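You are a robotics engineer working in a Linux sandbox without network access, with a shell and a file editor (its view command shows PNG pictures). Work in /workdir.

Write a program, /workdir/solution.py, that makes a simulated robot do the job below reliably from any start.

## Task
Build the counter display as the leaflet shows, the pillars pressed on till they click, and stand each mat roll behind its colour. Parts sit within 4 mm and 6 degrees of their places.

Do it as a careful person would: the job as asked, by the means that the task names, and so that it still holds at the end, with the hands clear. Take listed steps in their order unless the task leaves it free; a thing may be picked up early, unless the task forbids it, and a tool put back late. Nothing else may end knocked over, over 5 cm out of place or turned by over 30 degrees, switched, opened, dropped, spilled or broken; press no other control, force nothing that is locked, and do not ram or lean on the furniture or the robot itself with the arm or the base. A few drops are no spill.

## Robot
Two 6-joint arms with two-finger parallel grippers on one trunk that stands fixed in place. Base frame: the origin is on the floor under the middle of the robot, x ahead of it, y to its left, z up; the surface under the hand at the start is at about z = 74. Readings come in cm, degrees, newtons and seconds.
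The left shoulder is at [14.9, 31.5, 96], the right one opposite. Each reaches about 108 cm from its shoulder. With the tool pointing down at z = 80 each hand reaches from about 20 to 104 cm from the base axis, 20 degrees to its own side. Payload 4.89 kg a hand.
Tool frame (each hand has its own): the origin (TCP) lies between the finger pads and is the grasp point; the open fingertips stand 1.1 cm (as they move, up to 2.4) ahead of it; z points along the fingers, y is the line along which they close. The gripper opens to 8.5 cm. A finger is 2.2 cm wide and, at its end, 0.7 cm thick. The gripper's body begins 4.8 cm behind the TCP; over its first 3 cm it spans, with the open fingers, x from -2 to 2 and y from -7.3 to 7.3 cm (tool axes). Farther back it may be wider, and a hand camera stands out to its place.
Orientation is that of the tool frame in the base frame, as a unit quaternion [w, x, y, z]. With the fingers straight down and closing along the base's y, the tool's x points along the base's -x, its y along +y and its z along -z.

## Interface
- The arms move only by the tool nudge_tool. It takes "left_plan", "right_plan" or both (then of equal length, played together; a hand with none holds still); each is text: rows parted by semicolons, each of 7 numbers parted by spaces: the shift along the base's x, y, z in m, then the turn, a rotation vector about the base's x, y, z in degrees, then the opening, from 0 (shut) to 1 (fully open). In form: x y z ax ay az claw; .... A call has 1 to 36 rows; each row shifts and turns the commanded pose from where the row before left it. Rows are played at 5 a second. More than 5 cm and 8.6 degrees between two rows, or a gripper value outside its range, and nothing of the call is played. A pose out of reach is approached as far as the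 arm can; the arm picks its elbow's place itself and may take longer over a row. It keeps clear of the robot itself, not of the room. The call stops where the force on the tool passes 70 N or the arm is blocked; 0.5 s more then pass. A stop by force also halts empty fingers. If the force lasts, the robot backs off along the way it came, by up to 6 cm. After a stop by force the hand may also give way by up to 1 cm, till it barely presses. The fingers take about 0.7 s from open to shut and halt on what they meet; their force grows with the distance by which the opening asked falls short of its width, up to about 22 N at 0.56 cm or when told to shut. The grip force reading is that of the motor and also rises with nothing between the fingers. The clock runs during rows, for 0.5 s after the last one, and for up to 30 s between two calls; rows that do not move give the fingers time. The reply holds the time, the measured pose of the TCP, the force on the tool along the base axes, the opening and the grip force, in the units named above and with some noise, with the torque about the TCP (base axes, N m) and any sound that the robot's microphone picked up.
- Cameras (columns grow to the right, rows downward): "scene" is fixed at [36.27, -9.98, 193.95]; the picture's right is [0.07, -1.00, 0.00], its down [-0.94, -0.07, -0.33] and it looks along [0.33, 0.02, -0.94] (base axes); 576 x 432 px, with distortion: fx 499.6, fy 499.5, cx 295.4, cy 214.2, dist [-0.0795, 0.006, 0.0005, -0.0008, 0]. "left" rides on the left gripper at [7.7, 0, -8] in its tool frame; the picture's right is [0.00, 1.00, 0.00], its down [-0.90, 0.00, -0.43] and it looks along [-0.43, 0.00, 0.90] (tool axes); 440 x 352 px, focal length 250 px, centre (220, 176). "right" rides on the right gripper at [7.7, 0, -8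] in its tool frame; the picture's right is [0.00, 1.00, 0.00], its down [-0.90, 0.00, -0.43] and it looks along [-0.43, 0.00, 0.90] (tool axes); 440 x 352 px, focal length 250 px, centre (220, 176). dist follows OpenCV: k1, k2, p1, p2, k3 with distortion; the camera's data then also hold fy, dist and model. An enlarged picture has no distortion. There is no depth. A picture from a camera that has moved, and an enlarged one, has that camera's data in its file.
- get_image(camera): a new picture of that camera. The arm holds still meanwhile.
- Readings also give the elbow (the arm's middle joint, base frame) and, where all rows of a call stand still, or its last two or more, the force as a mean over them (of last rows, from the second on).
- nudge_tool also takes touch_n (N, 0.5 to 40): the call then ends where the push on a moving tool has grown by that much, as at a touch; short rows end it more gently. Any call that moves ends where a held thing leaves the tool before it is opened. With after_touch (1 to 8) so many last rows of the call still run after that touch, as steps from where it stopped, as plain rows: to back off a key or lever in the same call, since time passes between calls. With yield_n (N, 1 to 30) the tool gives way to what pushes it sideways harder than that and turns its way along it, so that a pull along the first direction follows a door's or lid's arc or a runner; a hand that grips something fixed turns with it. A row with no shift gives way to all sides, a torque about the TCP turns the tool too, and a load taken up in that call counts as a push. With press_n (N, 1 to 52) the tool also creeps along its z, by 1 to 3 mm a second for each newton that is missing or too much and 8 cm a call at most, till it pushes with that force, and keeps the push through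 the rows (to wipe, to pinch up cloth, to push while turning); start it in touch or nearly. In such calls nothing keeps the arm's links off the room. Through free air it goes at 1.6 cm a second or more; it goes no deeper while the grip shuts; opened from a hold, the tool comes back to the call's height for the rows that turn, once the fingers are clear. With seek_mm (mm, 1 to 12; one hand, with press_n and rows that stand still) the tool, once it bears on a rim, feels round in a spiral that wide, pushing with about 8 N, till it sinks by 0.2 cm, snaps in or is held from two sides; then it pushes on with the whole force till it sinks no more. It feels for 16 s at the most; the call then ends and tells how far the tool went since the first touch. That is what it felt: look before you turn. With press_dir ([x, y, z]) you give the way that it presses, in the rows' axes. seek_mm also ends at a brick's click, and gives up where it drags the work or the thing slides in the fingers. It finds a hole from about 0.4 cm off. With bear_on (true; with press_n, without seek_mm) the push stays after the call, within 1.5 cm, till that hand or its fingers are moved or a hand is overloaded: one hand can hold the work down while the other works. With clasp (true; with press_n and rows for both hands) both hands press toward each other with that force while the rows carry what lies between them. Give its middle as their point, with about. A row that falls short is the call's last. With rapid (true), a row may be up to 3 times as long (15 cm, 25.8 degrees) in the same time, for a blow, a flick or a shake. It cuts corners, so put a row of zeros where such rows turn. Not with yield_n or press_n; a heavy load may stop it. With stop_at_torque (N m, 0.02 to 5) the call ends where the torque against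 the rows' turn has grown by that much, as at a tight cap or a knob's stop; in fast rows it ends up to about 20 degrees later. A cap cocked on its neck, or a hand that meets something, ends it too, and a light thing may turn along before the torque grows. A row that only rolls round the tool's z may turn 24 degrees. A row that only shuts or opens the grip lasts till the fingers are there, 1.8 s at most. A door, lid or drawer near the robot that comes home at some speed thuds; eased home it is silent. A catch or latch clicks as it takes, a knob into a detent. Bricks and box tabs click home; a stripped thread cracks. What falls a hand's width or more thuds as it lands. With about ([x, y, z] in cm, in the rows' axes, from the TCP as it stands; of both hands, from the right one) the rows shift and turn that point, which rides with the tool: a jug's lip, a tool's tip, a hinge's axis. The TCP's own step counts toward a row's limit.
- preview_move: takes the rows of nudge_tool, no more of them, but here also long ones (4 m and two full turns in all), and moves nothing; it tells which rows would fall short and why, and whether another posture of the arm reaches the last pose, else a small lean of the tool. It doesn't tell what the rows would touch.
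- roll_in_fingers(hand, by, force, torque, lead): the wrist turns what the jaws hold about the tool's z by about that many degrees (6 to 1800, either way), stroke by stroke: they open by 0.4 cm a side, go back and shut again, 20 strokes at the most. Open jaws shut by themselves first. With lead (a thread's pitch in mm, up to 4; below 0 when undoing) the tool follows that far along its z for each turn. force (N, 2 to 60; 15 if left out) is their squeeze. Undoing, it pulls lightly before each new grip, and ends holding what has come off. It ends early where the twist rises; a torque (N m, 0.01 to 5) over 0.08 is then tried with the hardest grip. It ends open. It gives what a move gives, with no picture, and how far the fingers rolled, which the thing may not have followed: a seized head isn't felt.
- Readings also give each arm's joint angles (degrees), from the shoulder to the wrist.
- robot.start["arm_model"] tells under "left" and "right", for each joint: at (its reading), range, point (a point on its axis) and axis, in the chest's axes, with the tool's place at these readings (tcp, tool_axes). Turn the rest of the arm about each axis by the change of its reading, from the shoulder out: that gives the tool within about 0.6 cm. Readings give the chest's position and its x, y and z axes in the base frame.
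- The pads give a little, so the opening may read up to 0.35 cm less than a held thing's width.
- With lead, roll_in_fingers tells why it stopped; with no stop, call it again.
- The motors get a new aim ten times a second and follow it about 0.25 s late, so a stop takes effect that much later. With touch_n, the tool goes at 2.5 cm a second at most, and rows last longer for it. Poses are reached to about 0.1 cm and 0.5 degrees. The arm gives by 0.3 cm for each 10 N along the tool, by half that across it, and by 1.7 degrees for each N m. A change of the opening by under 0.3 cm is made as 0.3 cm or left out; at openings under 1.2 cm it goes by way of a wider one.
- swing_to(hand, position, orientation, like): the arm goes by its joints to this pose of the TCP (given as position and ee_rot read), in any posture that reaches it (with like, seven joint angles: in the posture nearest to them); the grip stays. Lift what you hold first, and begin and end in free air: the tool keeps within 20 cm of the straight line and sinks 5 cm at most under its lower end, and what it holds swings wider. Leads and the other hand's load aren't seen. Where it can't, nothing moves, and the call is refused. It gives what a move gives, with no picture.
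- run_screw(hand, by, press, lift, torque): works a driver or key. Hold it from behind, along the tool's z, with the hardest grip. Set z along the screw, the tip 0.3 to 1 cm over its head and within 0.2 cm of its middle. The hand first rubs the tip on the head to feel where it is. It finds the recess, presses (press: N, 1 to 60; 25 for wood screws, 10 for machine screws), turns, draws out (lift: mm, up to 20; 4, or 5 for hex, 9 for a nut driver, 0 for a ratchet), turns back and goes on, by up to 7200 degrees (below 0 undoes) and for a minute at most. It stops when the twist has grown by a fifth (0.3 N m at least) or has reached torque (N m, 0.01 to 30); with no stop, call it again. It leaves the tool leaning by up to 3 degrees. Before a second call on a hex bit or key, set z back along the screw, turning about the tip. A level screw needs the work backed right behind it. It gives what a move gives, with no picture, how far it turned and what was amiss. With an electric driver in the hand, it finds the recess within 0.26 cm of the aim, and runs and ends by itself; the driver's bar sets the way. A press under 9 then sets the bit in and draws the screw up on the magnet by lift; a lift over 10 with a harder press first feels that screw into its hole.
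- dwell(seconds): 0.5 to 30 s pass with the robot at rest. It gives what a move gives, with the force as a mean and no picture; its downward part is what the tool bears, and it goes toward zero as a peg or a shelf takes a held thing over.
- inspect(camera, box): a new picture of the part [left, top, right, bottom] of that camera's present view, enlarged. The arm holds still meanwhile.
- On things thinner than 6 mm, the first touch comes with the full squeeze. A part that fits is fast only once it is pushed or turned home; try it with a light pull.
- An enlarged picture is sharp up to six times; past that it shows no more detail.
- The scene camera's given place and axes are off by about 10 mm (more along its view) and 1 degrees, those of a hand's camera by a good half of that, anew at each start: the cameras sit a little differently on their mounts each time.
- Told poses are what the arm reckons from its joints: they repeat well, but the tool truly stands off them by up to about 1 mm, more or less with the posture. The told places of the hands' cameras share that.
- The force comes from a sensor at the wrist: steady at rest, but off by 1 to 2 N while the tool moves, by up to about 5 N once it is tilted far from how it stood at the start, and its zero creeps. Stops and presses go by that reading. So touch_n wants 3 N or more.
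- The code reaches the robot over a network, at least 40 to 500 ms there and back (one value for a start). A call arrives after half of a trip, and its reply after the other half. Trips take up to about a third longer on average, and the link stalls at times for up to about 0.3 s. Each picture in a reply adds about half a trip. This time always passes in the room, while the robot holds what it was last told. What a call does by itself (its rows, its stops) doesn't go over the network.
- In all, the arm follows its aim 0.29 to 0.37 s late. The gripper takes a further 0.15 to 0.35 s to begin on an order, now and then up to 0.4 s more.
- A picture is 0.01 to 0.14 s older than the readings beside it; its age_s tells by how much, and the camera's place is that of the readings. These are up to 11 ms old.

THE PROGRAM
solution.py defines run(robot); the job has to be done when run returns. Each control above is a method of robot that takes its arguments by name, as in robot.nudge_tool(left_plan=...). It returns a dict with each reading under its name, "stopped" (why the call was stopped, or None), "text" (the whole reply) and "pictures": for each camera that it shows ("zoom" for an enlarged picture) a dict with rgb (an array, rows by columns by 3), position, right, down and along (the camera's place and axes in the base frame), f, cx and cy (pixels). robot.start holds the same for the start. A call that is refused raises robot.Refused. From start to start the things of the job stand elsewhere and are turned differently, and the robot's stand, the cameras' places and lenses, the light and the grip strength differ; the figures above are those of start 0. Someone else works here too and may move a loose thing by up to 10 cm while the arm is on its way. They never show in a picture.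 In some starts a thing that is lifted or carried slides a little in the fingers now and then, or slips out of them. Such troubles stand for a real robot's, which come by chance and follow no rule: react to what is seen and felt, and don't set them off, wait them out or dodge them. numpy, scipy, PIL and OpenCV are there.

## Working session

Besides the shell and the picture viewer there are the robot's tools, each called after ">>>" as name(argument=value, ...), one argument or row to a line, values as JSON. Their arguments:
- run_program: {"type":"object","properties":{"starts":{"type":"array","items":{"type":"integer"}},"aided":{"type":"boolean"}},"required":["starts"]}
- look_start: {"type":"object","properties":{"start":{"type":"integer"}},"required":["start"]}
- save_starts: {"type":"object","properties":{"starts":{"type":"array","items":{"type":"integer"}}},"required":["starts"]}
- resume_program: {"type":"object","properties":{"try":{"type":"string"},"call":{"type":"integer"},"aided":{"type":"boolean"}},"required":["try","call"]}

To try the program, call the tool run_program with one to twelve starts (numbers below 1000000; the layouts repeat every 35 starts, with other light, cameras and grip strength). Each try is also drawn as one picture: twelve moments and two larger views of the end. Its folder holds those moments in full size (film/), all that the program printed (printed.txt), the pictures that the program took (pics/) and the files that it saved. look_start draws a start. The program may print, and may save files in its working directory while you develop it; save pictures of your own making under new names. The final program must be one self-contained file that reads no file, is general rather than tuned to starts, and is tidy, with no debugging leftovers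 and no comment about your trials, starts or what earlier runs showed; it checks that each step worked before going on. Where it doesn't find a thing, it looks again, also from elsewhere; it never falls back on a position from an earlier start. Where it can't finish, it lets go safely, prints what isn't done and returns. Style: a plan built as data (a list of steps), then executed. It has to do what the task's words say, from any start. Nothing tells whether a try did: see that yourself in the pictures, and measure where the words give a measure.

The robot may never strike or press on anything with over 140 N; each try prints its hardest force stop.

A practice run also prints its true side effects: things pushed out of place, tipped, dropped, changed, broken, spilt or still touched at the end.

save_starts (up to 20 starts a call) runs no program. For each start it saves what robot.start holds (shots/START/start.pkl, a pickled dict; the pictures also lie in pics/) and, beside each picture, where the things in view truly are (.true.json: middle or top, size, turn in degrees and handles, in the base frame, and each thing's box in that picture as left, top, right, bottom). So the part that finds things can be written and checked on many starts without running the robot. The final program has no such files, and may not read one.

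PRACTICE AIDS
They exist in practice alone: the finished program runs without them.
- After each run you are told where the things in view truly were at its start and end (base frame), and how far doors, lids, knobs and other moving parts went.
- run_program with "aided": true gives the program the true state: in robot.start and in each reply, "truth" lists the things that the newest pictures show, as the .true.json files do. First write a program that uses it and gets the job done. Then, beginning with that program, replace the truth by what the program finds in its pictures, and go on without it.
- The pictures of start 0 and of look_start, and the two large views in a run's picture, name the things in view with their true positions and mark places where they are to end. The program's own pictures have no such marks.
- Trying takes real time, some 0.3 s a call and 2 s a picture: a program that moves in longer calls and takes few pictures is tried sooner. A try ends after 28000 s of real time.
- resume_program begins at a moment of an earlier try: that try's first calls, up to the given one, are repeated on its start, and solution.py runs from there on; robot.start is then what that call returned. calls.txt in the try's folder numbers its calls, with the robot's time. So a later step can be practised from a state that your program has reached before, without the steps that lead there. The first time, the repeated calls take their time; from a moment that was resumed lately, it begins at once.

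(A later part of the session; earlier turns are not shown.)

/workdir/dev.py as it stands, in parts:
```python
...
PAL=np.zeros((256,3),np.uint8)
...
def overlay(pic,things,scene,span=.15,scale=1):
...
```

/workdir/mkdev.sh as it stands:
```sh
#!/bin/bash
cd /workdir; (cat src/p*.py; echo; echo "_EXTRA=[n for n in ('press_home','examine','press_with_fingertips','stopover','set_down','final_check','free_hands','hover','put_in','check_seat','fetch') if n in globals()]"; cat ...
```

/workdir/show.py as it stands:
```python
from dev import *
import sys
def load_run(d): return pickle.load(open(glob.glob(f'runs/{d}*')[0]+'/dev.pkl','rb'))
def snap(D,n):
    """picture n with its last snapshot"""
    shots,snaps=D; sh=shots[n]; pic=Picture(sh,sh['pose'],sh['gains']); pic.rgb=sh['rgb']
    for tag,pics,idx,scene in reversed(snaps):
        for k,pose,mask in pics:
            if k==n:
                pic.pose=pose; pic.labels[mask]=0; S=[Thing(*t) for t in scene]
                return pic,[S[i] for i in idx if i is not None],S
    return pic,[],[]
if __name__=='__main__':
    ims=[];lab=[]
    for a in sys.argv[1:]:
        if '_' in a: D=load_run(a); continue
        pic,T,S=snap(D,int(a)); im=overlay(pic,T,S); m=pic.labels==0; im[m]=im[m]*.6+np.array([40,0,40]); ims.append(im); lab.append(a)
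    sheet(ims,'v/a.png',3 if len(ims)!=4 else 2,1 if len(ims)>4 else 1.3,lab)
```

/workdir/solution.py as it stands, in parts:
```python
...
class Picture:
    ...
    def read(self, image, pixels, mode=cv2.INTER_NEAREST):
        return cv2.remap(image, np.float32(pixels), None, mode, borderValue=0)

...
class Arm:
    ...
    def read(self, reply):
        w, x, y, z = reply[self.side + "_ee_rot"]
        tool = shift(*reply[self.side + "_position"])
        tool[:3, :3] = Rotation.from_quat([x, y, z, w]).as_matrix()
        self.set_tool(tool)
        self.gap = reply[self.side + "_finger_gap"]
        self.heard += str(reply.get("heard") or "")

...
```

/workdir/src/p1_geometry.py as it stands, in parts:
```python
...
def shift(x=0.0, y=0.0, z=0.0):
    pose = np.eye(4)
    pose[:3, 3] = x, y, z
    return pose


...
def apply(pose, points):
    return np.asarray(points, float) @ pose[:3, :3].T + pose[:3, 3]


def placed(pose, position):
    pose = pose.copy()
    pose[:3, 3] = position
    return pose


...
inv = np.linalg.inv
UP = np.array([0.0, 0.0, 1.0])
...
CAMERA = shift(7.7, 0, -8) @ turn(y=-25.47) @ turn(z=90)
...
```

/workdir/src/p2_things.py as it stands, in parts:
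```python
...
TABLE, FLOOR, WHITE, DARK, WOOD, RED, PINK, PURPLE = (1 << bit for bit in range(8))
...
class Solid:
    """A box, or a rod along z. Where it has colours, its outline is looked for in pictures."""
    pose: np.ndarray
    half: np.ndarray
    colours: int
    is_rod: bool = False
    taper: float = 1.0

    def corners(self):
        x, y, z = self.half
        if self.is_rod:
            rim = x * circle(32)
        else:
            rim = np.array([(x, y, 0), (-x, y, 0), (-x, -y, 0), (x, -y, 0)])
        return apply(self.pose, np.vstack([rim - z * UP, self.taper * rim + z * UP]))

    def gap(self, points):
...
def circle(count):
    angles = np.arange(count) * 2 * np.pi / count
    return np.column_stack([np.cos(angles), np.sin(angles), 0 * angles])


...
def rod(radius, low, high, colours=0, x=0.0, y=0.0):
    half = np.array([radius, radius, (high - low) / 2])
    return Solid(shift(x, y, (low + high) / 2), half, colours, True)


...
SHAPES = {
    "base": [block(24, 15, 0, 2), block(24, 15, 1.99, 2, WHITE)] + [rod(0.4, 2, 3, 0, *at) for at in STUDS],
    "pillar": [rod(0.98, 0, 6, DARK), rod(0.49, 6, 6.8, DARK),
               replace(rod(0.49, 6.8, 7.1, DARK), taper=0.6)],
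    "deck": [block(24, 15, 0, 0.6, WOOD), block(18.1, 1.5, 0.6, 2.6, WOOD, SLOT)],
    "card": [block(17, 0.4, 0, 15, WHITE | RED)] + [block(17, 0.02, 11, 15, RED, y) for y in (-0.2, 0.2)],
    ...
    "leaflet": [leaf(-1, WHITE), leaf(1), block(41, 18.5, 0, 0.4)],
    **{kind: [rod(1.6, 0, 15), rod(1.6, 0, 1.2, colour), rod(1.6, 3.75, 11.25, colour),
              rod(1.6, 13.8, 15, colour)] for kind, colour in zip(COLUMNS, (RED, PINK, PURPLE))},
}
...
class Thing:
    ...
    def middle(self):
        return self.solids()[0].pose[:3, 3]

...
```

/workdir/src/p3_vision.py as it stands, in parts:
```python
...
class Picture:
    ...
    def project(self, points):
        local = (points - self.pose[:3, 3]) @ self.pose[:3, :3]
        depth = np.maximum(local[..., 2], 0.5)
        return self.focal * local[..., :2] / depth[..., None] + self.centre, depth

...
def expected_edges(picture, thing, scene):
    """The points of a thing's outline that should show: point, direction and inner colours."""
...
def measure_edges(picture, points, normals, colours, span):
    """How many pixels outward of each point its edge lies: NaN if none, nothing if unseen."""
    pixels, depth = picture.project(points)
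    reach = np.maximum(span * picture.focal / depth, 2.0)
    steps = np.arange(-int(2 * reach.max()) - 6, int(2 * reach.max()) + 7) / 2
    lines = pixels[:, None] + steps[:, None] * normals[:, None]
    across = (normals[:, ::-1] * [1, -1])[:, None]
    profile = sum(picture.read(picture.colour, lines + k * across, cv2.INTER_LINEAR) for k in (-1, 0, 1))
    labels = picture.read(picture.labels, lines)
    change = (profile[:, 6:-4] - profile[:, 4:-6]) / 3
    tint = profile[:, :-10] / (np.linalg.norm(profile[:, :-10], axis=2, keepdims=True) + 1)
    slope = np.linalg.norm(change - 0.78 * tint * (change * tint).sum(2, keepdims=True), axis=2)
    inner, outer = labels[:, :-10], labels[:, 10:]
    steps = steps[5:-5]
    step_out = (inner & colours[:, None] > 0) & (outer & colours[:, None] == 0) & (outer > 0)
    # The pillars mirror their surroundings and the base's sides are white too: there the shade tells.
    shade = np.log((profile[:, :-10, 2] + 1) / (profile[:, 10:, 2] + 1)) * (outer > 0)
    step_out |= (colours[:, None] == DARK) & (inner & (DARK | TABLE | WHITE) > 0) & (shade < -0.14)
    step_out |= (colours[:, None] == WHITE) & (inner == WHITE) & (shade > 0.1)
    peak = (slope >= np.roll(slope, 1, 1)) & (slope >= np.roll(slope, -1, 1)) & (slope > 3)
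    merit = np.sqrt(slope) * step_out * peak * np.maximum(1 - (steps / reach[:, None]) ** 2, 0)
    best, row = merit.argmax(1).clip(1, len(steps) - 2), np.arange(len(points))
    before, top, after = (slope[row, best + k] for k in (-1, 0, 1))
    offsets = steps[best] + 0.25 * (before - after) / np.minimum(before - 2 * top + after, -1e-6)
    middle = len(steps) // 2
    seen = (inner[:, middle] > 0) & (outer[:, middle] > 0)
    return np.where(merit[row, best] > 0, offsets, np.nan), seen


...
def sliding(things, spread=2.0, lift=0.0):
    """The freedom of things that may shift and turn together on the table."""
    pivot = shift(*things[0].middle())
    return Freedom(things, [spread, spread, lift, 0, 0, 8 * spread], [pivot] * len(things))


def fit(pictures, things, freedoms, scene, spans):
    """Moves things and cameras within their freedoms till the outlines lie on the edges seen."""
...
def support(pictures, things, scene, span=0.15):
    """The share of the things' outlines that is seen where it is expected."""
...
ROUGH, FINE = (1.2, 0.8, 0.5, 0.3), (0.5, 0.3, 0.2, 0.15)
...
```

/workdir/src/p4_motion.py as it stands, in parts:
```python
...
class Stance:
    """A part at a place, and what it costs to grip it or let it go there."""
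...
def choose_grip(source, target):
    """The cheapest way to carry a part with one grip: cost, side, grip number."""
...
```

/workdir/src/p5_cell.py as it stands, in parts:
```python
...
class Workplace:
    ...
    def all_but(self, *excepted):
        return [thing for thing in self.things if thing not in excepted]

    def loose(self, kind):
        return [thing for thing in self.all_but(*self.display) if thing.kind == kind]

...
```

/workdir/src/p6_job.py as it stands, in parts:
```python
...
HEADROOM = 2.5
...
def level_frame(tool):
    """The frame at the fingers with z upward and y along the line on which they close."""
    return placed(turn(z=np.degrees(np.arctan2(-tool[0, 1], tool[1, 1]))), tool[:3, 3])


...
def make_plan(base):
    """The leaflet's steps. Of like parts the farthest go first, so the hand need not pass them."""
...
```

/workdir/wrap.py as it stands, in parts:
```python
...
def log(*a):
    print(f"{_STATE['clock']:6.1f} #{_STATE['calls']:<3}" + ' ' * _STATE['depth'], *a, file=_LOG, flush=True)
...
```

>>> run_program(
  starts=[6,0],
  aided=true,
)

```text
start 6: the program ran to its end; ended at 76 s after 31 calls; force stops 0; side effects: none; picture: runs/014_start6/film.png
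truly, at the start (base frame, cm): display base middle [77.9, -10.8, 75.5], turned -168.0 degrees; mat roll middle [78.0, 11.0, 82.1], turned 35.0 degrees; mat roll middle [70.3, 8.2, 82.1], turned 85.0 degrees; header card middle [93.6, 23.4, 83.1], turned -101.0 degrees; mat roll middle [75.1, 18.7, 82.1], turned -115.0 degrees; mat roll middle [75.6, 5.8, 82.1], turned 135.0 degrees; hole deck middle [81.7, -45.1, 75.3], turned -74.0 degrees; mat roll middle [80.4, 16.3, 82.1], turned -65.0 degrees; mat roll middle [72.7, 13.4, 82.1], turned -15.0 degrees; pillar middle [62.5, -26.0, 77.5], turned -106.0 degrees; pillar middle [79.1, -25.0, 77.5], turned -78.0 degrees; pillar middle [74.7, -26.6, 77.5], turned -94.0 degrees; pillar middle [62.2, -32.1, 77.5], turned -124.0 degrees; roll holder middle [75.4, 12.2, 75.6], turned -115.0 degrees; card holder middle [93.6, 23.4, 75.7], turned -101.0 degrees
truly, at the end (base frame, cm): display base middle [77.9, -10.8, 75.5], turned -168.0 degrees; mat roll middle [78.0, 11.0, 82.1], turned 35.0 degrees; mat roll middle [70.3, 8.2, 82.1], turned 85.0 degrees; header card middle [93.6, 23.4, 83.1], turned -101.0 degrees; mat roll middle [75.1, 18.7, 82.1], turned -115.0 degrees; mat roll middle [75.6, 5.8, 82.1], turned 135.0 degrees; hole deck middle [81.7, -45.1, 75.3], turned -74.0 degrees; mat roll middle [80.4, 16.3, 82.1], turned -65.0 degrees; mat roll middle [72.7, 13.4, 82.1], turned -15.0 degrees; pillar middle [62.5, -26.0, 77.5], turned -106.0 degrees; pillar middle [79.1, -25.0, 77.5], turned -78.0 degrees; pillar middle [74.7, -26.6, 77.5], turned -94.0 degrees; pillar middle [62.2, -32.1, 77.5], turned -124.0 degrees; roll holder middle [75.4, 12.2, 75.6], turned -115.0 degrees; leaflet middle [111.0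, -23.1, 87.3], turned -101.0 degrees
 File "solution.py", line 1512, in <lambda>
    np.set_printoptions(formatter={'float_kind': lambda v: f'{v:.2f}'.replace('0.', '.', abs(v) < .995).replace('-.00', '0').replace('.00', '0' if abs(v) < .5 else '')}, linewidth=200)
                                                           ~~~~~~~~~~~~~~~~~~^^^^^^^^^^^^^^^^^^^^^^^^^^
TypeError: 'numpy.bool' object cannot be interpreted as an integer

start 0: the program ran to its end; ended at 75 s after 31 calls; force stops 0; side effects: none; picture: runs/014_start0/film.png
truly, at the start (base frame, cm): display base middle [83.1, -6.9, 75.5], turned 144.0 degrees; mat roll middle [73.5, 18.1, 82.1], turned 25.0 degrees; mat roll middle [65.4, 16.7, 82.1], turned 75.0 degrees; header card middle [96.4, 25.0, 83.1], turned -93.0 degrees; mat roll middle [72.1, 26.2, 82.1], turned -125.0 degrees; mat roll middle [70.2, 13.3, 82.1], turned 125.0 degrees; hole deck middle [87.0, -38.2, 75.3], turned 133.0 degrees; mat roll middle [76.9, 22.8, 82.1], turned -75.0 degrees; mat roll middle [68.8, 21.4, 82.1], turned -25.0 degrees; pillar middle [64.3, -16.5, 75.0], turned 0.0 degrees; pillar middle [64.4, -20.5, 77.5], turned -96.0 degrees; pillar middle [67.8, -29.6, 75.0], turned 140.0 degrees; pillar middle [60.7, -27.8, 77.5], turned -93.0 degrees
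truly, at the end (base frame, cm): display base middle [83.1, -6.9, 75.5], turned 144.0 degrees; mat roll middle [73.5, 18.1, 82.1], turned 25.0 degrees; mat roll middle [65.4, 16.7, 82.1], turned 75.0 degrees; header card middle [96.4, 25.0, 83.1], turned -93.0 degrees; mat roll middle [72.1, 26.2, 82.1], turned -125.0 degrees; mat roll middle [70.2, 13.3, 82.1], turned 125.0 degrees; hole deck middle [87.0, -38.2, 75.3], turned 133.0 degrees; mat roll middle [76.9, 22.8, 82.1], turned -75.0 degrees; mat roll middle [68.8, 21.4, 82.1], turned -25.0 degrees; pillar middle [64.3, -16.5, 75.0], turned 0.0 degrees; pillar middle [64.4, -20.5, 77.5], turned -96.0 degrees; pillar middle [67.8, -29.6, 75.0], turned 140.0 degrees; pillar middle [60.7, -27.8, 77.5], turned -93.0 degrees; leaflet middle [112.8, -15.0, 87.3], turned -90.0 degrees; roll holder middle [71.1, 19.8, 75.6], turned -125.0 degrees
 File "solution.py", line 1512, in <lambda>
    np.set_printoptions(formatter={'float_kind': lambda v: f'{v:.2f}'.replace('0.', '.', abs(v) < .995).replace('-.00', '0').replace('.00', '0' if abs(v) < .5 else '')}, linewidth=200)
                                                           ~~~~~~~~~~~~~~~~~~^^^^^^^^^^^^^^^^^^^^^^^^^^
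TypeError: 'numpy.bool' object cannot be interpreted as an integer
```

```bash
cd /workdir && sed -i "s/'.', abs(v) < .995)/'.', int(abs(v) < .995))/" wrap.py && cat > t12.py <<'E'
from show import *
import cProfile,pstats
D=load_run('013_start6')
S=[Thing(*t) for t in [s for s in D[1] if s[0]=='locate'][0][3]]
class W(Workplace):
    def __init__(s): s.things=S; s.display=[S[0]]
w=W(); plan=make_plan(S[0])
pr=cProfile.Profile(); pr.enable(); t=time.time()
for p in w.loose('pillar'):
    a=Stance(p,w.all_but(p)); b=Stance(Thing('pillar',S[0].pose@plan[0].place),w.all_but(p),HEADROOM); print(choose_grip(a,b),time.time()-t,len(a.known),len(b.known))
pr.disable(); pstats.Stats(pr).sort_stats('tottime').print_stats(6)
E
python3 t12.py 2>&1 | cut -c1-150
```

```text
(np.float64(0.09872384004083447), 'right', np.int64(3)) 0.05733036994934082 2 1
(np.float64(0.1049337459778039), 'right', np.int64(3)) 0.10942387580871582 2 1
(np.float64(0.17607588489445394), 'right', np.int64(3)) 0.1793379783630371 2 2
(np.float64(0.17953306701668847), 'right', np.int64(3)) 0.2262570858001709 2 1
         60815 function calls in 0.226 seconds

   Ordered by: internal time
   List reduced from 157 to 6 due to restriction <6>

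   ncalls  tottime  percall  cumtime  percall filename:lineno(function)
     2539    0.065    0.000    0.065    0.000 {method 'reduce' of 'numpy.ufunc' objects}
       18    0.053    0.003    0.183    0.010 <string>:725(clearance)
      547    0.014    0.000    0.038    0.000 <string>:183(gap)
       71    0.011    0.000    0.028    0.000 <string>:87(solve_arm)
       18    0.006    0.000    0.015    0.001 <string>:147(arm_balls)
      486    0.006    0.000    0.020    0.000 <string>:175(corners)
```

```bash
cd /workdir && ./mkdev.sh && cd /tmp && python3 -c "
exec(open('/workdir/solution.py').read()); print(np.array([0.123,-0.001,12.0,1.5,-.5]))"
```

```text
[.12 0 12 1.50 -.50]
```

>>> run_program(
  starts=[6,0],
  aided=true,
)

```text
start 6: the program ran to its end; ended at 910 s after 493 calls; force stops 0; side effects: none; picture: runs/015_start6/film.png
truly, at the start (base frame, cm): display base middle [77.9, -10.8, 75.5], turned -168.0 degrees; mat roll middle [78.0, 11.0, 82.1], turned 35.0 degrees; mat roll middle [70.3, 8.2, 82.1], turned 85.0 degrees; header card middle [93.6, 23.4, 83.1], turned -101.0 degrees; mat roll middle [75.1, 18.7, 82.1], turned -115.0 degrees; mat roll middle [75.6, 5.8, 82.1], turned 135.0 degrees; hole deck middle [81.7, -45.1, 75.3], turned -74.0 degrees; mat roll middle [80.4, 16.3, 82.1], turned -65.0 degrees; mat roll middle [72.7, 13.4, 82.1], turned -15.0 degrees; pillar middle [62.5, -26.0, 77.5], turned -106.0 degrees; pillar middle [79.1, -25.0, 77.5], turned -78.0 degrees; pillar middle [74.7, -26.6, 77.5], turned -94.0 degrees; pillar middle [62.2, -32.1, 77.5], turned -124.0 degrees; roll holder middle [75.4, 12.2, 75.6], turned -115.0 degrees; card holder middle [93.6, 23.4, 75.7], turned -101.0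 degrees
truly, at the end (base frame, cm): display base middle [77.9, -10.8, 75.5], turned -168.0 degrees; mat roll middle [78.0, 11.0, 82.1], turned 35.0 degrees; mat roll middle [70.3, 8.2, 82.1], turned 85.0 degrees; header card middle [93.6, 23.4, 83.1], turned -101.0 degrees; mat roll middle [75.1, 18.7, 82.1], turned -115.0 degrees; mat roll middle [75.6, 5.8, 82.1], turned 135.0 degrees; hole deck middle [81.7, -45.1, 75.3], turned -74.0 degrees; mat roll middle [80.4, 16.3, 82.1], turned -65.0 degrees; mat roll middle [72.7, 13.4, 82.1], turned -15.0 degrees; pillar middle [62.6, -25.8, 77.5], turned -114.0 degrees; pillar middle [87.0, -3.1, 79.6], turned -70.0 degrees; pillar middle [89.3, -14.2, 79.6], turned -77.0 degrees; pillar middle [62.2, -32.1, 77.5], turned -124.0 degrees
pillar 3 on its stud: the pillar does not go in
pillar 3 on its stud: the pillar does not go in
pillar 3 on its stud: the pillar does not go in
pillar 3 on its stud: the pillar does not go in
pillar 3 on its stud: the pillar does not go in
gave up on pillar 3 on its stud
Not done: pillar 3 on its stud, pillar 4 on its stud, the deck on the pillars, the back red roll, the back pink roll, the front red roll, the back purple roll, the front pink roll, the front purple roll, the header card in its slot

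start 0: the program ran to its end; ended at 626 s after 306 calls; force stops 0; side effects: cd red0 is still touched; picture: runs/015_start0/film.png
truly, at the start (base frame, cm): display base middle [83.1, -6.9, 75.5], turned 144.0 degrees; mat roll middle [73.5, 18.1, 82.1], turned 25.0 degrees; mat roll middle [65.4, 16.7, 82.1], turned 75.0 degrees; header card middle [96.4, 25.0, 83.1], turned -93.0 degrees; mat roll middle [72.1, 26.2, 82.1], turned -125.0 degrees; mat roll middle [70.2, 13.3, 82.1], turned 125.0 degrees; hole deck middle [87.0, -38.2, 75.3], turned 133.0 degrees; mat roll middle [76.9, 22.8, 82.1], turned -75.0 degrees; mat roll middle [68.8, 21.4, 82.1], turned -25.0 degrees; pillar middle [64.3, -16.5, 75.0], turned 0.0 degrees; pillar middle [64.4, -20.5, 77.5], turned -96.0 degrees; pillar middle [67.8, -29.6, 75.0], turned 140.0 degrees; pillar middle [60.7, -27.8, 77.5], turned -93.0 degrees
truly, at the end (base frame, cm): display base middle [83.0, -6.9, 75.5], turned 144.0 degrees; mat roll middle [87.8, -7.1, 93.3], turned 35.0 degrees; mat roll middle [67.8, 17.6, 83.0], turned 72.0 degrees; header card middle [96.4, 25.0, 83.1], turned -93.0 degrees; mat roll middle [72.1, 26.2, 82.1], turned -125.0 degrees; mat roll middle [70.2, 13.3, 82.1], turned 125.0 degrees; hole deck middle [83.0, -6.8, 83.3], turned 144.0 degrees; mat roll middle [76.9, 22.8, 82.1], turned -75.0 degrees; mat roll middle [68.8, 21.4, 82.1], turned -25.0 degrees; pillar middle [77.9, 3.8, 79.6], turned -156.0 degrees; pillar middle [71.3, -5.4, 79.6], turned 40.0 degrees; pillar middle [88.1, -17.6, 79.6], turned -82.0 degrees; leaflet middle [112.8, -15.0, 87.3], turned -90.0 degrees; roll holder middle [71.1, 19.8, 75.6], turned -125.0 degrees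; card holder middle [96.4, 25.0, 75.7], turned -93.0 degrees
the front red roll: the red roll does not go in
the front red roll: the red roll does not go in
the front red roll: the pose is out of reach
the front red roll: the pose is out of reach
the front red roll: the pose is out of reach
gave up on the front red roll
clearing the hands: the pose is out of reach
Not done: the front red roll, the back red roll, the front pink roll, the back pink roll, the front purple roll, the back purple roll, the header card in its slot
```

```bash
cd /workdir && grep -v LOCATE runs/015_start6/log.txt | cut -c1-200 | grep -A9 "STEP pillar 3" | head -10;  grep -v LOCATE runs/015_start0/log.txt | cut -c1-200 | grep "sight\| 9 \|STEP\|CHECK\| 6 \|!!\|settle" | head -52
```

```text
 159.2 #61  STEP pillar 3 on its stud
 165.9 #62    PICK pillar left grip 3 tilt 0 at [62.57 -25.89 74] cost 0.0
 173.6 #64     settle pillar True pic 20 moved [-.14 -.06 0] sup 0.86 err [-.07 .06 .05] tilt 0.0/0
 178.0 #66     . l 5 None   p [62.42, -25.94, 79.15] F [0.0, 0.4, 0.2] gap 3.85
 185.2 #71    sight True pic 21 inhand [.14 .03 .03] [.09 -1.41 0] sup 0.79 carrier [-.28 -.12] -0.01 sup 0.92 err [-.10 .09 -.07] tilt 1.3/0 | err [-.33 -.03 0] yaw -0.2
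 187.7 #73    sight True pic 22 inhand [-.02 0 .02] [0 .16 -.02] sup 0.85 carrier [-.05 -.01] 0.03 sup 0.93 err [-.16 .06 .01] tilt 0.1/1 | err [-.38 -.04 0] yaw -0.2
 191.6 #75    . l 9    p [66.25, -7.51, 82.05] F [0.1, 0.3, 1.1] gap 2.0
 193.0 #77    sight True pic 23 inhand [-.01 0 .01] [-.01 .13 -.01] sup 0.86 carrier [-.01 .02] -0.01 sup 0.93 err [-.14 .08 -.04] tilt 0.7/2 | err [-.40 -.02 0] yaw -0.2
 196.9 #79    . l 9    p [66.19, -7.43, 82.04] F [0.3, 0.2, 1.1] gap 2.0
 198.3 #81    sight True pic 24 inhand [-.02 0 .01] [-.02 .13 -.02] sup 0.88 carrier [-.02 -.02] 0.00 sup 0.93 err [-.17 .02 -.11] tilt 0.1/1 | err [-.41 -.04 0] yaw -0.2
  74.1 #31  STEP pillar 1 on its stud
 109.7 #33     settle pillar True pic 14 moved [-.06 -.01 0] sup 0.94 err [-.10 -.02 .05] tilt 0.0/0
 122.7 #40    sight True pic 15 inhand [.08 .01 .01] [.12 -1.02 -.02] sup 0.88 carrier [-.05 .04] 0.04 sup 0.88 err [-.13 .02 -.06] tilt 1.0/0 | err [-.11 .05 0] yaw -0.3
 127.5 #42    . r 9    p [94.63, -8.45, 81.21] F [0.1, 0.5, 1.9] gap 2.01
 134.1 #46    CHECK pic 16 off [.01 0 0] [-.01 -.17 -.04] sup 0.94 carrier 0.91 err [-.05 -.02 -.05] tilt 0.2/0
 134.1 #46  STEP pillar 2 on its stud
 139.9 #48     settle pillar True pic 17 moved [-.06 -.02 0] sup 0.91 err [-.05 .03 .05] tilt 0.0/0
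 152.9 #55    sight True pic 18 inhand [.01 0 0] [-.02 -.35 .01] sup 0.88 carrier [-.12 -.23] 0.01 sup 0.69 err [-.05 .03 -.06] tilt 0.5/0 | err [-.24 -.18 0] yaw -0.3
 155.5 #57    sight True pic 19 inhand [0 0 0] [-.04 -.03 0] sup 0.85 carrier [-.05 -.01] 0.06 sup 0.83 err [-.13 -.02 0] tilt 0.1/0 | err [-.28 -.20 0] yaw -0.2
 159.4 #59    . r 9    p [87.86, -17.84, 82.07] F [-0.1, 0.1, 1.5] gap 2.01
 160.9 #61    sight True pic 20 inhand [0 0 0] [.04 .06 .01] sup 0.88 carrier [0 0] -0.06 sup 0.83 err [-.10 -.02 -.02] tilt 0.4/1 | err [-.28 -.19 0] yaw -0.3
 164.9 #63    . r 9    p [87.91, -17.89, 82.07] F [-0.3, -0.5, 0.8] gap 2.01
 166.4 #65    sight True pic 21 inhand [0 0 0] [-.02 0 .01] sup 0.88 carrier [.01 -.03] 0.05 sup 0.83 err [-.14 .01 -.03] tilt 0.0/0 | err [-.27 -.22 0] yaw -0.2
 171.9 #68    . r 9    p [88.09, -17.68, 81.2] F [0.7, 1.8, 1.2] gap 2.01
 177.5 #72    CHECK pic 22 off [.15 .17 .09] [-.06 -.28 .04] sup 0.93 carrier 0.88 err [-.10 -.04 .04] tilt 0.3/0
 177.5 #72  STEP pillar 3 on its stud
 183.9 #74     settle pillar True pic 23 moved [0 0 0] sup 0.93 err [.01 .01 0] tilt 90.0/90
 189.8 #76     settle pillar True pic 24 moved [-.04 -.01 0] sup 0.94 err [-.03 0 0] tilt 90.0/90
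 204.7 #83    sight True pic 25 inhand [-.11 -.02 .18] [-.24 .61 .28] sup 0.91 carrier [.14 .19] 0.18 sup 0.96 err [.05 .04 -.02] tilt 0.6/2 | err [-.09 0 0] yaw -0.1
 209.6 #85    . r 9    p [76.24, 3.12, 81.96] F [0.6, -0.5, 3.8] gap 1.98
 215.5 #89    CHECK pic 26 off [.05 .01 0] [.08 -1.09 -.27] sup 0.95 carrier 0.81 err [-.09 -.02 -.06] tilt 1.1/0
 215.5 #89  STEP pillar 4 on its stud
 222.4 #91     settle pillar True pic 27 moved [0 0 0] sup 0.94 err [-.05 .03 0] tilt 90.0/90
 229.2 #92    PICK pillar left grip 9 tilt -45 at [70.45 -31.87 75] cost 0.0
 237.0 #94     settle pillar True pic 28 moved [.02 -.06 0] sup 0.76 err [-.02 -.03 0] tilt 90.0/90
 252.2 #101   sight True pic 29 inhand [-.01 -.02 -.01] [-.36 -.08 -.34] sup 0.75 carrier [-.02 -.03] -0.05 sup 0.69 err [-.10 -.08 .02] tilt 0.5/0 | err [-.08 -.04 0] yaw 0.2
 257.1 #103   . l 9    p [72.53, -4.42, 82.01] F [-1.7, 0.0, 1.5] gap 2.01
 262.6 #107   CHECK pic 30 off [.06 0 .22] [-.09 .19 .06] sup 0.87 carrier 0.93 err [-.01 -.03 .17] tilt 0.2/0
 262.6 #107 STEP the deck on the pillars
 274.2 #110    settle deck True pic 31 moved [.05 -.03 0] sup 0.96 err [-.02 -.02 0] yaw -0.3 tilt 0.0/0
 293.2 #119   sight True pic 32 inhand [.06 -.02 .01] [.10 .07 .28] sup 0.86 carrier [0 .15] -0.04 sup 0.95 err [.01 .04 -.01] yaw -0.0 tilt 0.2/0 | err [.01 .08 0] yaw 0.0
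 297.4 #122   sight True pic 34 inhand [0 -.01 .01] [-.04 -.03 .01] sup 0.91 carrier [-.03 -.02] -0.06 sup 0.92 err [-.07 .01 .01] yaw -0.5 tilt 0.4/0 | err [-.02 .06 0] yaw -0.0
 301.2 #125   sight True pic 36 inhand [0 0 0] [.02 .02 0] sup 0.92 carrier [.02 .02] 0.03 sup 0.90 err [-.01 -.04 0] yaw -0.0 tilt 0.3/0 | err [0 .08 0] yaw 0.0
 307.1 #127   . r 6    p [79.69, -11.48, 85.21] F [0.4, 0.1, 0.9] gap 1.48
 310.8 #131   CHECK pic 38 off [-.02 .02 -.03] [.07 .03 .10] sup 0.98 carrier 0.86 err [.04 -.04 -.03] yaw 0.2 tilt 0.1/0
 310.8 #131 STEP the front red roll
 321.5 #134    settle red roll True pic 40 moved [.22 -.09 0] sup 0.64 err [.21 .03 0] tilt 0.0/0
 335.8 #141   sight True pic 41 inhand [-1.63 -.07 2.58] [.22 6.98 0] sup 0.66 carrier [-.01 .01] 0.08 sup 0.96 err [1.67 .15 -2.07] tilt 6.9/0 | err [.02 -.01 0] yaw 0.2
 338.8 #143   sight True pic 42 inhand [-.01 -.03 -.01] [-.22 .01 .13] sup 0.69 carrier [-.04 0] 0.08 sup 0.97 err [1.87 .22 -1.87] tilt 0.3/7 | err [-.02 0 0] yaw 0.3
 344.0 #145   . r 6    p [87.53, -7.15, 96.52] F [0.2, 0.0, 2.3] gap 2.77
 345.8 #147   sight True pic 43 inhand [-.07 -.01 .02] [-.03 .59 .01] sup 0.69 carrier [.03 .01] -0.01 sup 0.96 err [1.92 .27 -1.88] tilt 0.8/6 | err [.01 .01 0] yaw 0.3
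 348.2 #149   sight True pic 44 inhand [0 -.01 -.01] [-.04 .05 .01] sup 0.70 carrier [-.03 -.02] 0.05 sup 0.96 err [1.87 .22 -1.87] tilt 0.4/7 | err [-.02 -.01 0] yaw 0.3
 353.0 #151   . r 6    p [87.42, -7.17, 96.53] F [-0.1, -0.1, 1.2] gap 2.77
 354.7 #153   sight True pic 45 inhand [-.02 -.02 0] [-.12 .21 .06] sup 0.68 carrier [.03 -.01] -0.04 sup 0.97 err [1.90 .24 -1.86] tilt 0.6/7 | err [.01 -.02 0] yaw 0.3
 357.2 #155   sight True pic 46 inhand [.01 0 -.02] [-.01 -.04 -.01] sup 0.67 carrier [-.01 .02] 0.05 sup 0.97 err [1.95 .18 -1.76] tilt 0.3/7 | err [0 0 0] yaw 0.3
 363.2 #158   . r 6    p [87.6, -7.02, 96.51] F [-0.5, 0.1, 1.3] gap 2.77
 364.9 #160   sight True pic 47 inhand [-.03 .01 0] [.02 .32 -.04] sup 0.65 carrier [-.02 -.02] 0.01 sup 0.96 err [1.88 .19 -1.77] tilt 0.4/7 | err [-.02 -.01 0] yaw 0.3
 367.3 #162   sight True pic 48 inhand [.02 0 -.02] [-.01 -.10 -.02] sup 0.64 carrier [.02 0] -0.10 sup 0.97 err [1.90 .14 -1.74] tilt 0.3/7 | err [0 -.02 0] yaw 0.2
 373.3 #165   . r 6    p [87.29, -7.16, 96.52] F [0.0, 0.2, 2.8] gap 2.77
 375.0 #167   sight True pic 49 inhand [-.02 -.01 -.01] [-.05 .24 .01] sup 0.67 carrier [0 .01] 0.01 sup 0.96 err [1.89 .17 -1.71] tilt 0.5/7 | err [0 -.01 0] yaw 0.2
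 377.4 #169   sight True pic 50 inhand [0 .02 -.01] [.15 .07 -.12] sup 0.70 carrier [0 .01] 0.01 sup 0.97 err [1.94 .26 -1.71] tilt 0.1/7 | err [0 .01 0] yaw 0.3
 383.6 #172   . r 6    p [87.46, -6.93, 96.52] F [-0.5, -0.7, 1.5] gap 2.77
```

```bash
cd /workdir && python3 - <<'E'
from show import *
ims=[]
D=load_run('015_start6')
pic,T,S=snap(D,22); ims.append(overlay(pic,T,S,scale=2)[:500,100:800])
D=load_run('015_start0')
pic,T,S=snap(D,19); ims.append(overlay(pic,T,S,scale=2)[:500,100:800])
row=[]
for n in (40,41):
    pic,T,S=snap(D,n)
    q=min((t for t in D[0][n]['truth'] if t['name']=='mat roll'),key=lambda t:np.linalg.norm(np.array(t['centre'])-T[0].middle())); print(q)
    T[0].pose=shift(*q['centre'])@shift(z=-7.5)
    im=overlay(pic,T,S,scale=2); m=cv2.resize(pic.labels,None,fx=2,fy=2,interpolation=0)==0; im[m]=im[m]*.8+np.array([20,0,20]); row.append(im[:,100:800])
cv2.imwrite('v/a.png',np.vstack([np.hstack(ims),np.hstack(row)])[...,::-1])
E
```

```text
{'name': 'mat roll', 'centre': [65.4, 16.7, 82.1], 'size': [3.2, 3.2, 15.0], 'yaw': 75.0, 'tilt': 0, 'foot_top_z': [74.6, 89.6]}
{'name': 'mat roll', 'centre': [90.0, -6.8, 93.7], 'size': [3.2, 3.2, 15.0], 'yaw': 70.0, 'tilt': 0, 'foot_top_z': [86.2, 101.2]}
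```

View /workdir/v/a.png

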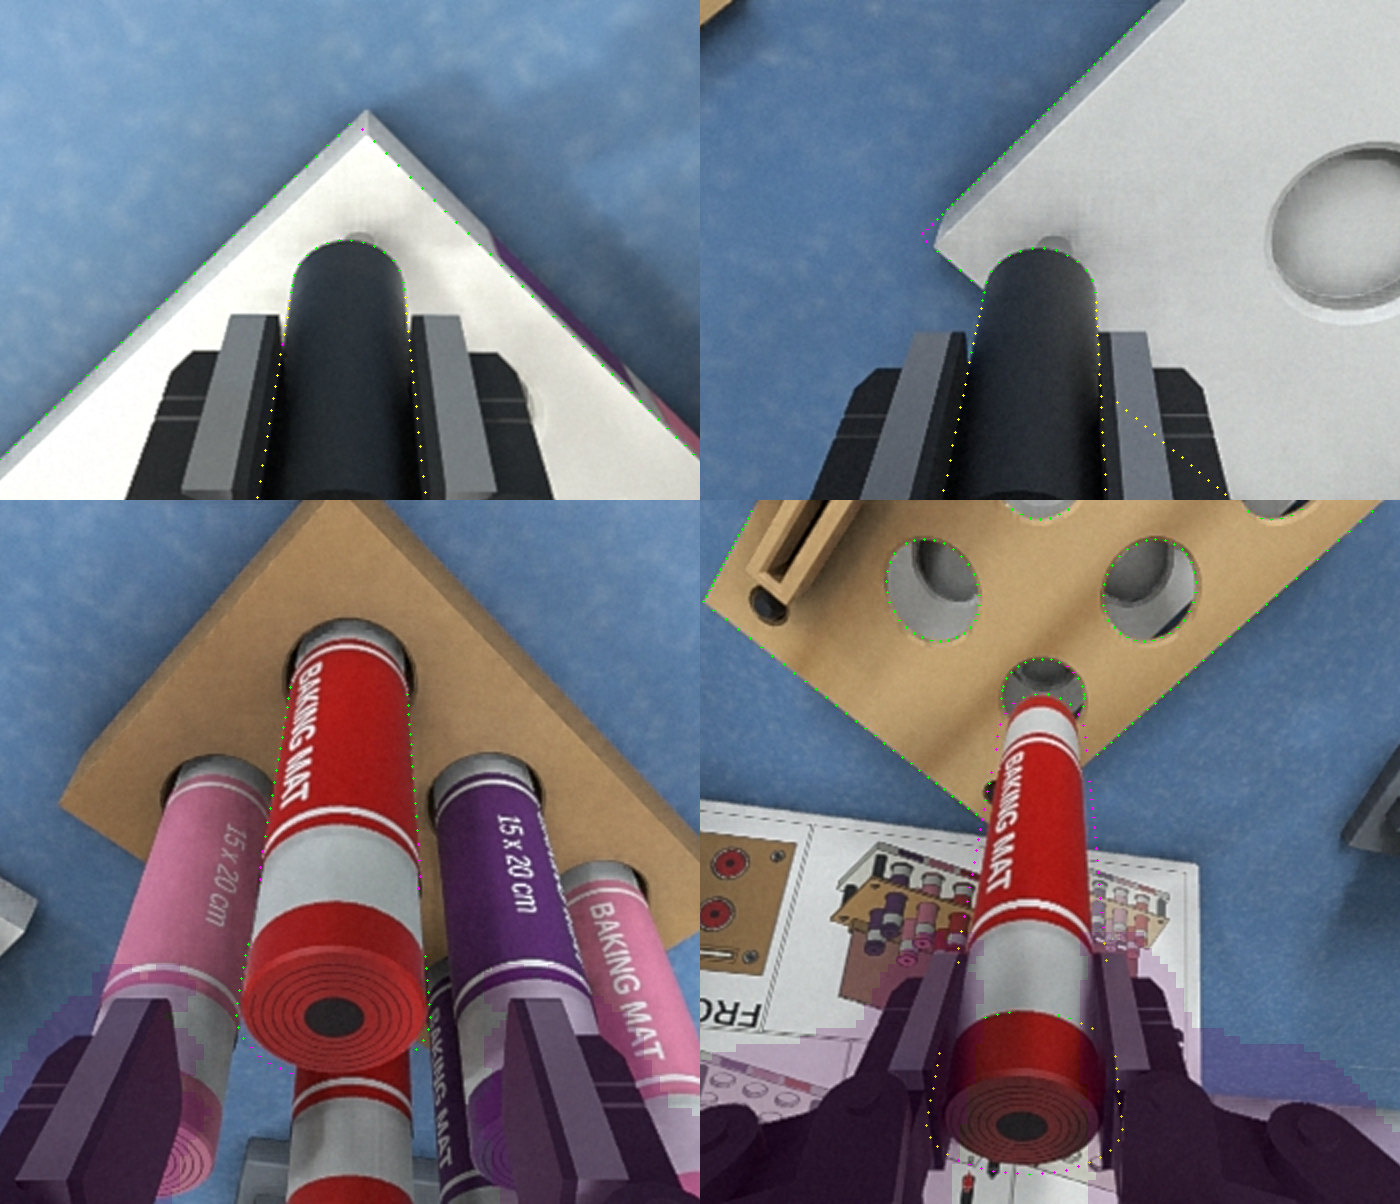

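```bash
cd /workdir && python3 - <<'E'
p='src/p3_vision.py'; s=open(p).read()
a=s.index("    # The pillars mirror"); b=s.index("    peak = (slope")
s=s[:a]+'''    # The pillars mirror their surroundings and the base's sides are white too: there the shade tells.
    light = np.log(profile[..., 2] + 1)
    drop = (light[:, :-10] - light[:, 10:]) * (outer > 0)
    dimmed = (np.maximum.accumulate(light, 1) - light)[:, :-10] > 0.12
    dark, white = colours[:, None] == DARK, colours[:, None] == WHITE
    step_out |= dark & (inner & (DARK | TABLE | WHITE) > 0) & (drop < -0.14)
    step_out |= white & (inner == WHITE) & (drop > 0.08)
    step_out &= ~(white & dimmed)
'''+s[b:]
open(p,'w').write(s)
p='src/p2_things.py'; s=open(p).read()
s=s.replace("rim = x * circle(32)","rim = circle(32) * self.half")
s=s.replace('''    pose: np.ndarray

    def solids(self, shapes=SHAPES):
        return [replace(solid, pose=self.pose @ solid.pose) for solid in shapes.get(self.kind, [])]
''','''    pose: np.ndarray
    squeeze: float = 1.0  # a roll gives between the fingers

    def solids(self, shapes=SHAPES):
        return [replace(solid, pose=self.pose @ solid.pose, half=solid.half * (1, self.squeeze, 1))
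                for solid in shapes.get(self.kind, [])]
''')
open(p,'w').write(s)
E
cat > t13.py <<'E'
from show import *
def tr(sh,name,near): return min((t for t in sh['truth'] if t['name']==name),key=lambda t:np.linalg.norm(np.array(t['centre'])-near))
for run,ns in (('015_start6',(15,17,18,21,22,30)),('015_start0',(15,18,19,25,29)),('013_start6',(15,26,29,36))):
    D=load_run(run); o=[]
    for n in ns:
        pic,T,S=snap(D,n)
        if len(T)<2: continue
        b=T[1]; q=tr(D[0][n],'display base',b.middle()); 
        fit([pic],[b],[sliding([b],.7)],S,ROUGH); fit([pic],[b],[sliding([b],.3)],S,FINE)
        o.append(f"{n} {b.pose[:2,3]-q['centre'][:2]} {support([pic],[b],S):.2f}")
    print(run,*o)
D=load_run('015_start0')
for ch,lo,hi in ((0,3.75,11.25),(.1,3.75,11.25),(.2,3.75,11.25),(.15,3.4,11.25),(.15,3.0,11.25),(.15,3.4,11.5)):
    SHAPES['red roll']=[rod(1.6,0,15),rod(1.6,ch,1.2,RED),rod(1.6,lo,hi,RED),rod(1.6,13.8,15-ch,RED)]
    o=[]
    for n in (40,41):
        pic,T,S=snap(D,n); p=T[0]; q=tr(D[0][n],'mat roll',p.middle())
        tool=pic.pose@inv(CAMERA); p.pose=placed(level_frame(tool),np.array(q['centre'])-7.5*UP); p.squeeze=1 if n==40 else 2.77/3.2
        for k,sd in enumerate(p.solids()[1:]):
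            pts,nr,co=expected_edges(pic,p,S); z=apply(inv(p.pose),pts); off=measure_edges(pic,pts,nr,co,.3)[0]*pic.project(pts)[1]/pic.focal
        for zz in (ch,1.2,lo,hi,13.8,15-ch):
            m=(abs(z[:,2]-zz)<.01)&(abs(z[:,1])<1)
            o.append(f'{zz}:{np.nanmedian(off[m]):.2f}' if np.isfinite(off[m]).any() else '')
        m=abs(z[:,1])>1.3; o.append(f'side {np.nanmedian(off[m&(z[:,1]>0)]):.2f} {np.nanmedian(off[m&(z[:,1]<0)]):.2f} sup {support([pic],[p],S):.2f} |')
    print(*o)
E
python3 t13.py
```

```text
015_start6 15 [-0.1   0.08] 0.94 18 [-0.07  0.1 ] 0.94 21 [-0.04  0.03] 0.93 22 [-0.04  0.03] 0.94 30 [-0.06  0.05] 0.93
015_start0 15 [-0.11  0.05] 0.88 18 [-0.08  0.03] 0.90 19 [-0.09  0.06] 0.91 25 [-0.1  -0.01] 0.95 29 [-0.08 -0.04] 0.69
013_start6 15 [-0.1  0.1] 0.94 26 [-0.05  0.04] 0.94 29 [-0.04 -0.05] 0.95 36 [-0.01  0.08] 0.91
     15:-0.16 side -0.01 -0.05 sup 0.71 | 0:-0.07    13.8:0.01 15:-0.16 side nan nan sup 0.39 |
     14.9:-0.08 side -0.01 -0.05 sup 0.77 | 0.1:-0.03    13.8:0.02 14.9:-0.07 side nan nan sup 0.61 |
     14.8:0.04 side -0.01 -0.04 sup 0.79 | 0.2:0.01    13.8:0.01  side nan nan sup 0.54 |
     14.85:-0.04 side -0.01 -0.05 sup 0.78 | 0.15:-0.01    13.8:0.01 14.85:-0.01 side nan nan sup 0.55 |
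     14.85:-0.04 side -0.01 -0.05 sup 0.78 | 0.15:-0.01    13.8:0.01 14.85:-0.01 side nan nan sup 0.55 |
     14.85:-0.04 side -0.01 -0.04 sup 0.80 | 0.15:-0.01    13.8:0.00 14.85:-0.01 side nan nan sup 0.50 |/workdir/t13.py:24: RuntimeWarning: All-NaN slice encountered
  m=abs(z[:,1])>1.3; o.append(f'side {np.nanmedian(off[m&(z[:,1]>0)]):.2f} {np.nanmedian(off[m&(z[:,1]<0)]):.2f} sup {support([pic],[p],S):.2f} |')
```

```bash
cd /workdir && python3 - <<'E'
p='src/p2_things.py'; s=open(p).read()
s=s.replace("rod(1.6, 0, 1.2, colour)","rod(1.6, 0.15, 1.2, colour)").replace("rod(1.6, 13.8, 15, colour)","rod(1.6, 13.8, 14.85, colour)")
open(p,'w').write(s)
E
python3 - <<'E'
from show import *
def tr(sh,name,near): return min((t for t in sh['truth'] if t['name']==name),key=lambda t:np.linalg.norm(np.array(t['centre'])-near))
D=load_run('015_start0'); row=[]
for sq in (2.77/3.2,.8):
    n=41
    pic,T,S=snap(D,n); p=T[0]; q=tr(D[0][n],'mat roll',p.middle())
    tool=pic.pose@inv(CAMERA); p.pose=placed(level_frame(tool),np.array(q['centre'])-7.5*UP); p.squeeze=sq
    row.append(overlay(pic,[p],S,scale=3)[250:1050,450:850])
    if sq!=.8: row.append(cv2.resize(PAL[pic.labels],None,fx=3,fy=3,interpolation=0)[250:1050,450:850])
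cv2.imwrite('v/a.png',np.hstack(row)[...,::-1])
E
```

```text
(no output)
```

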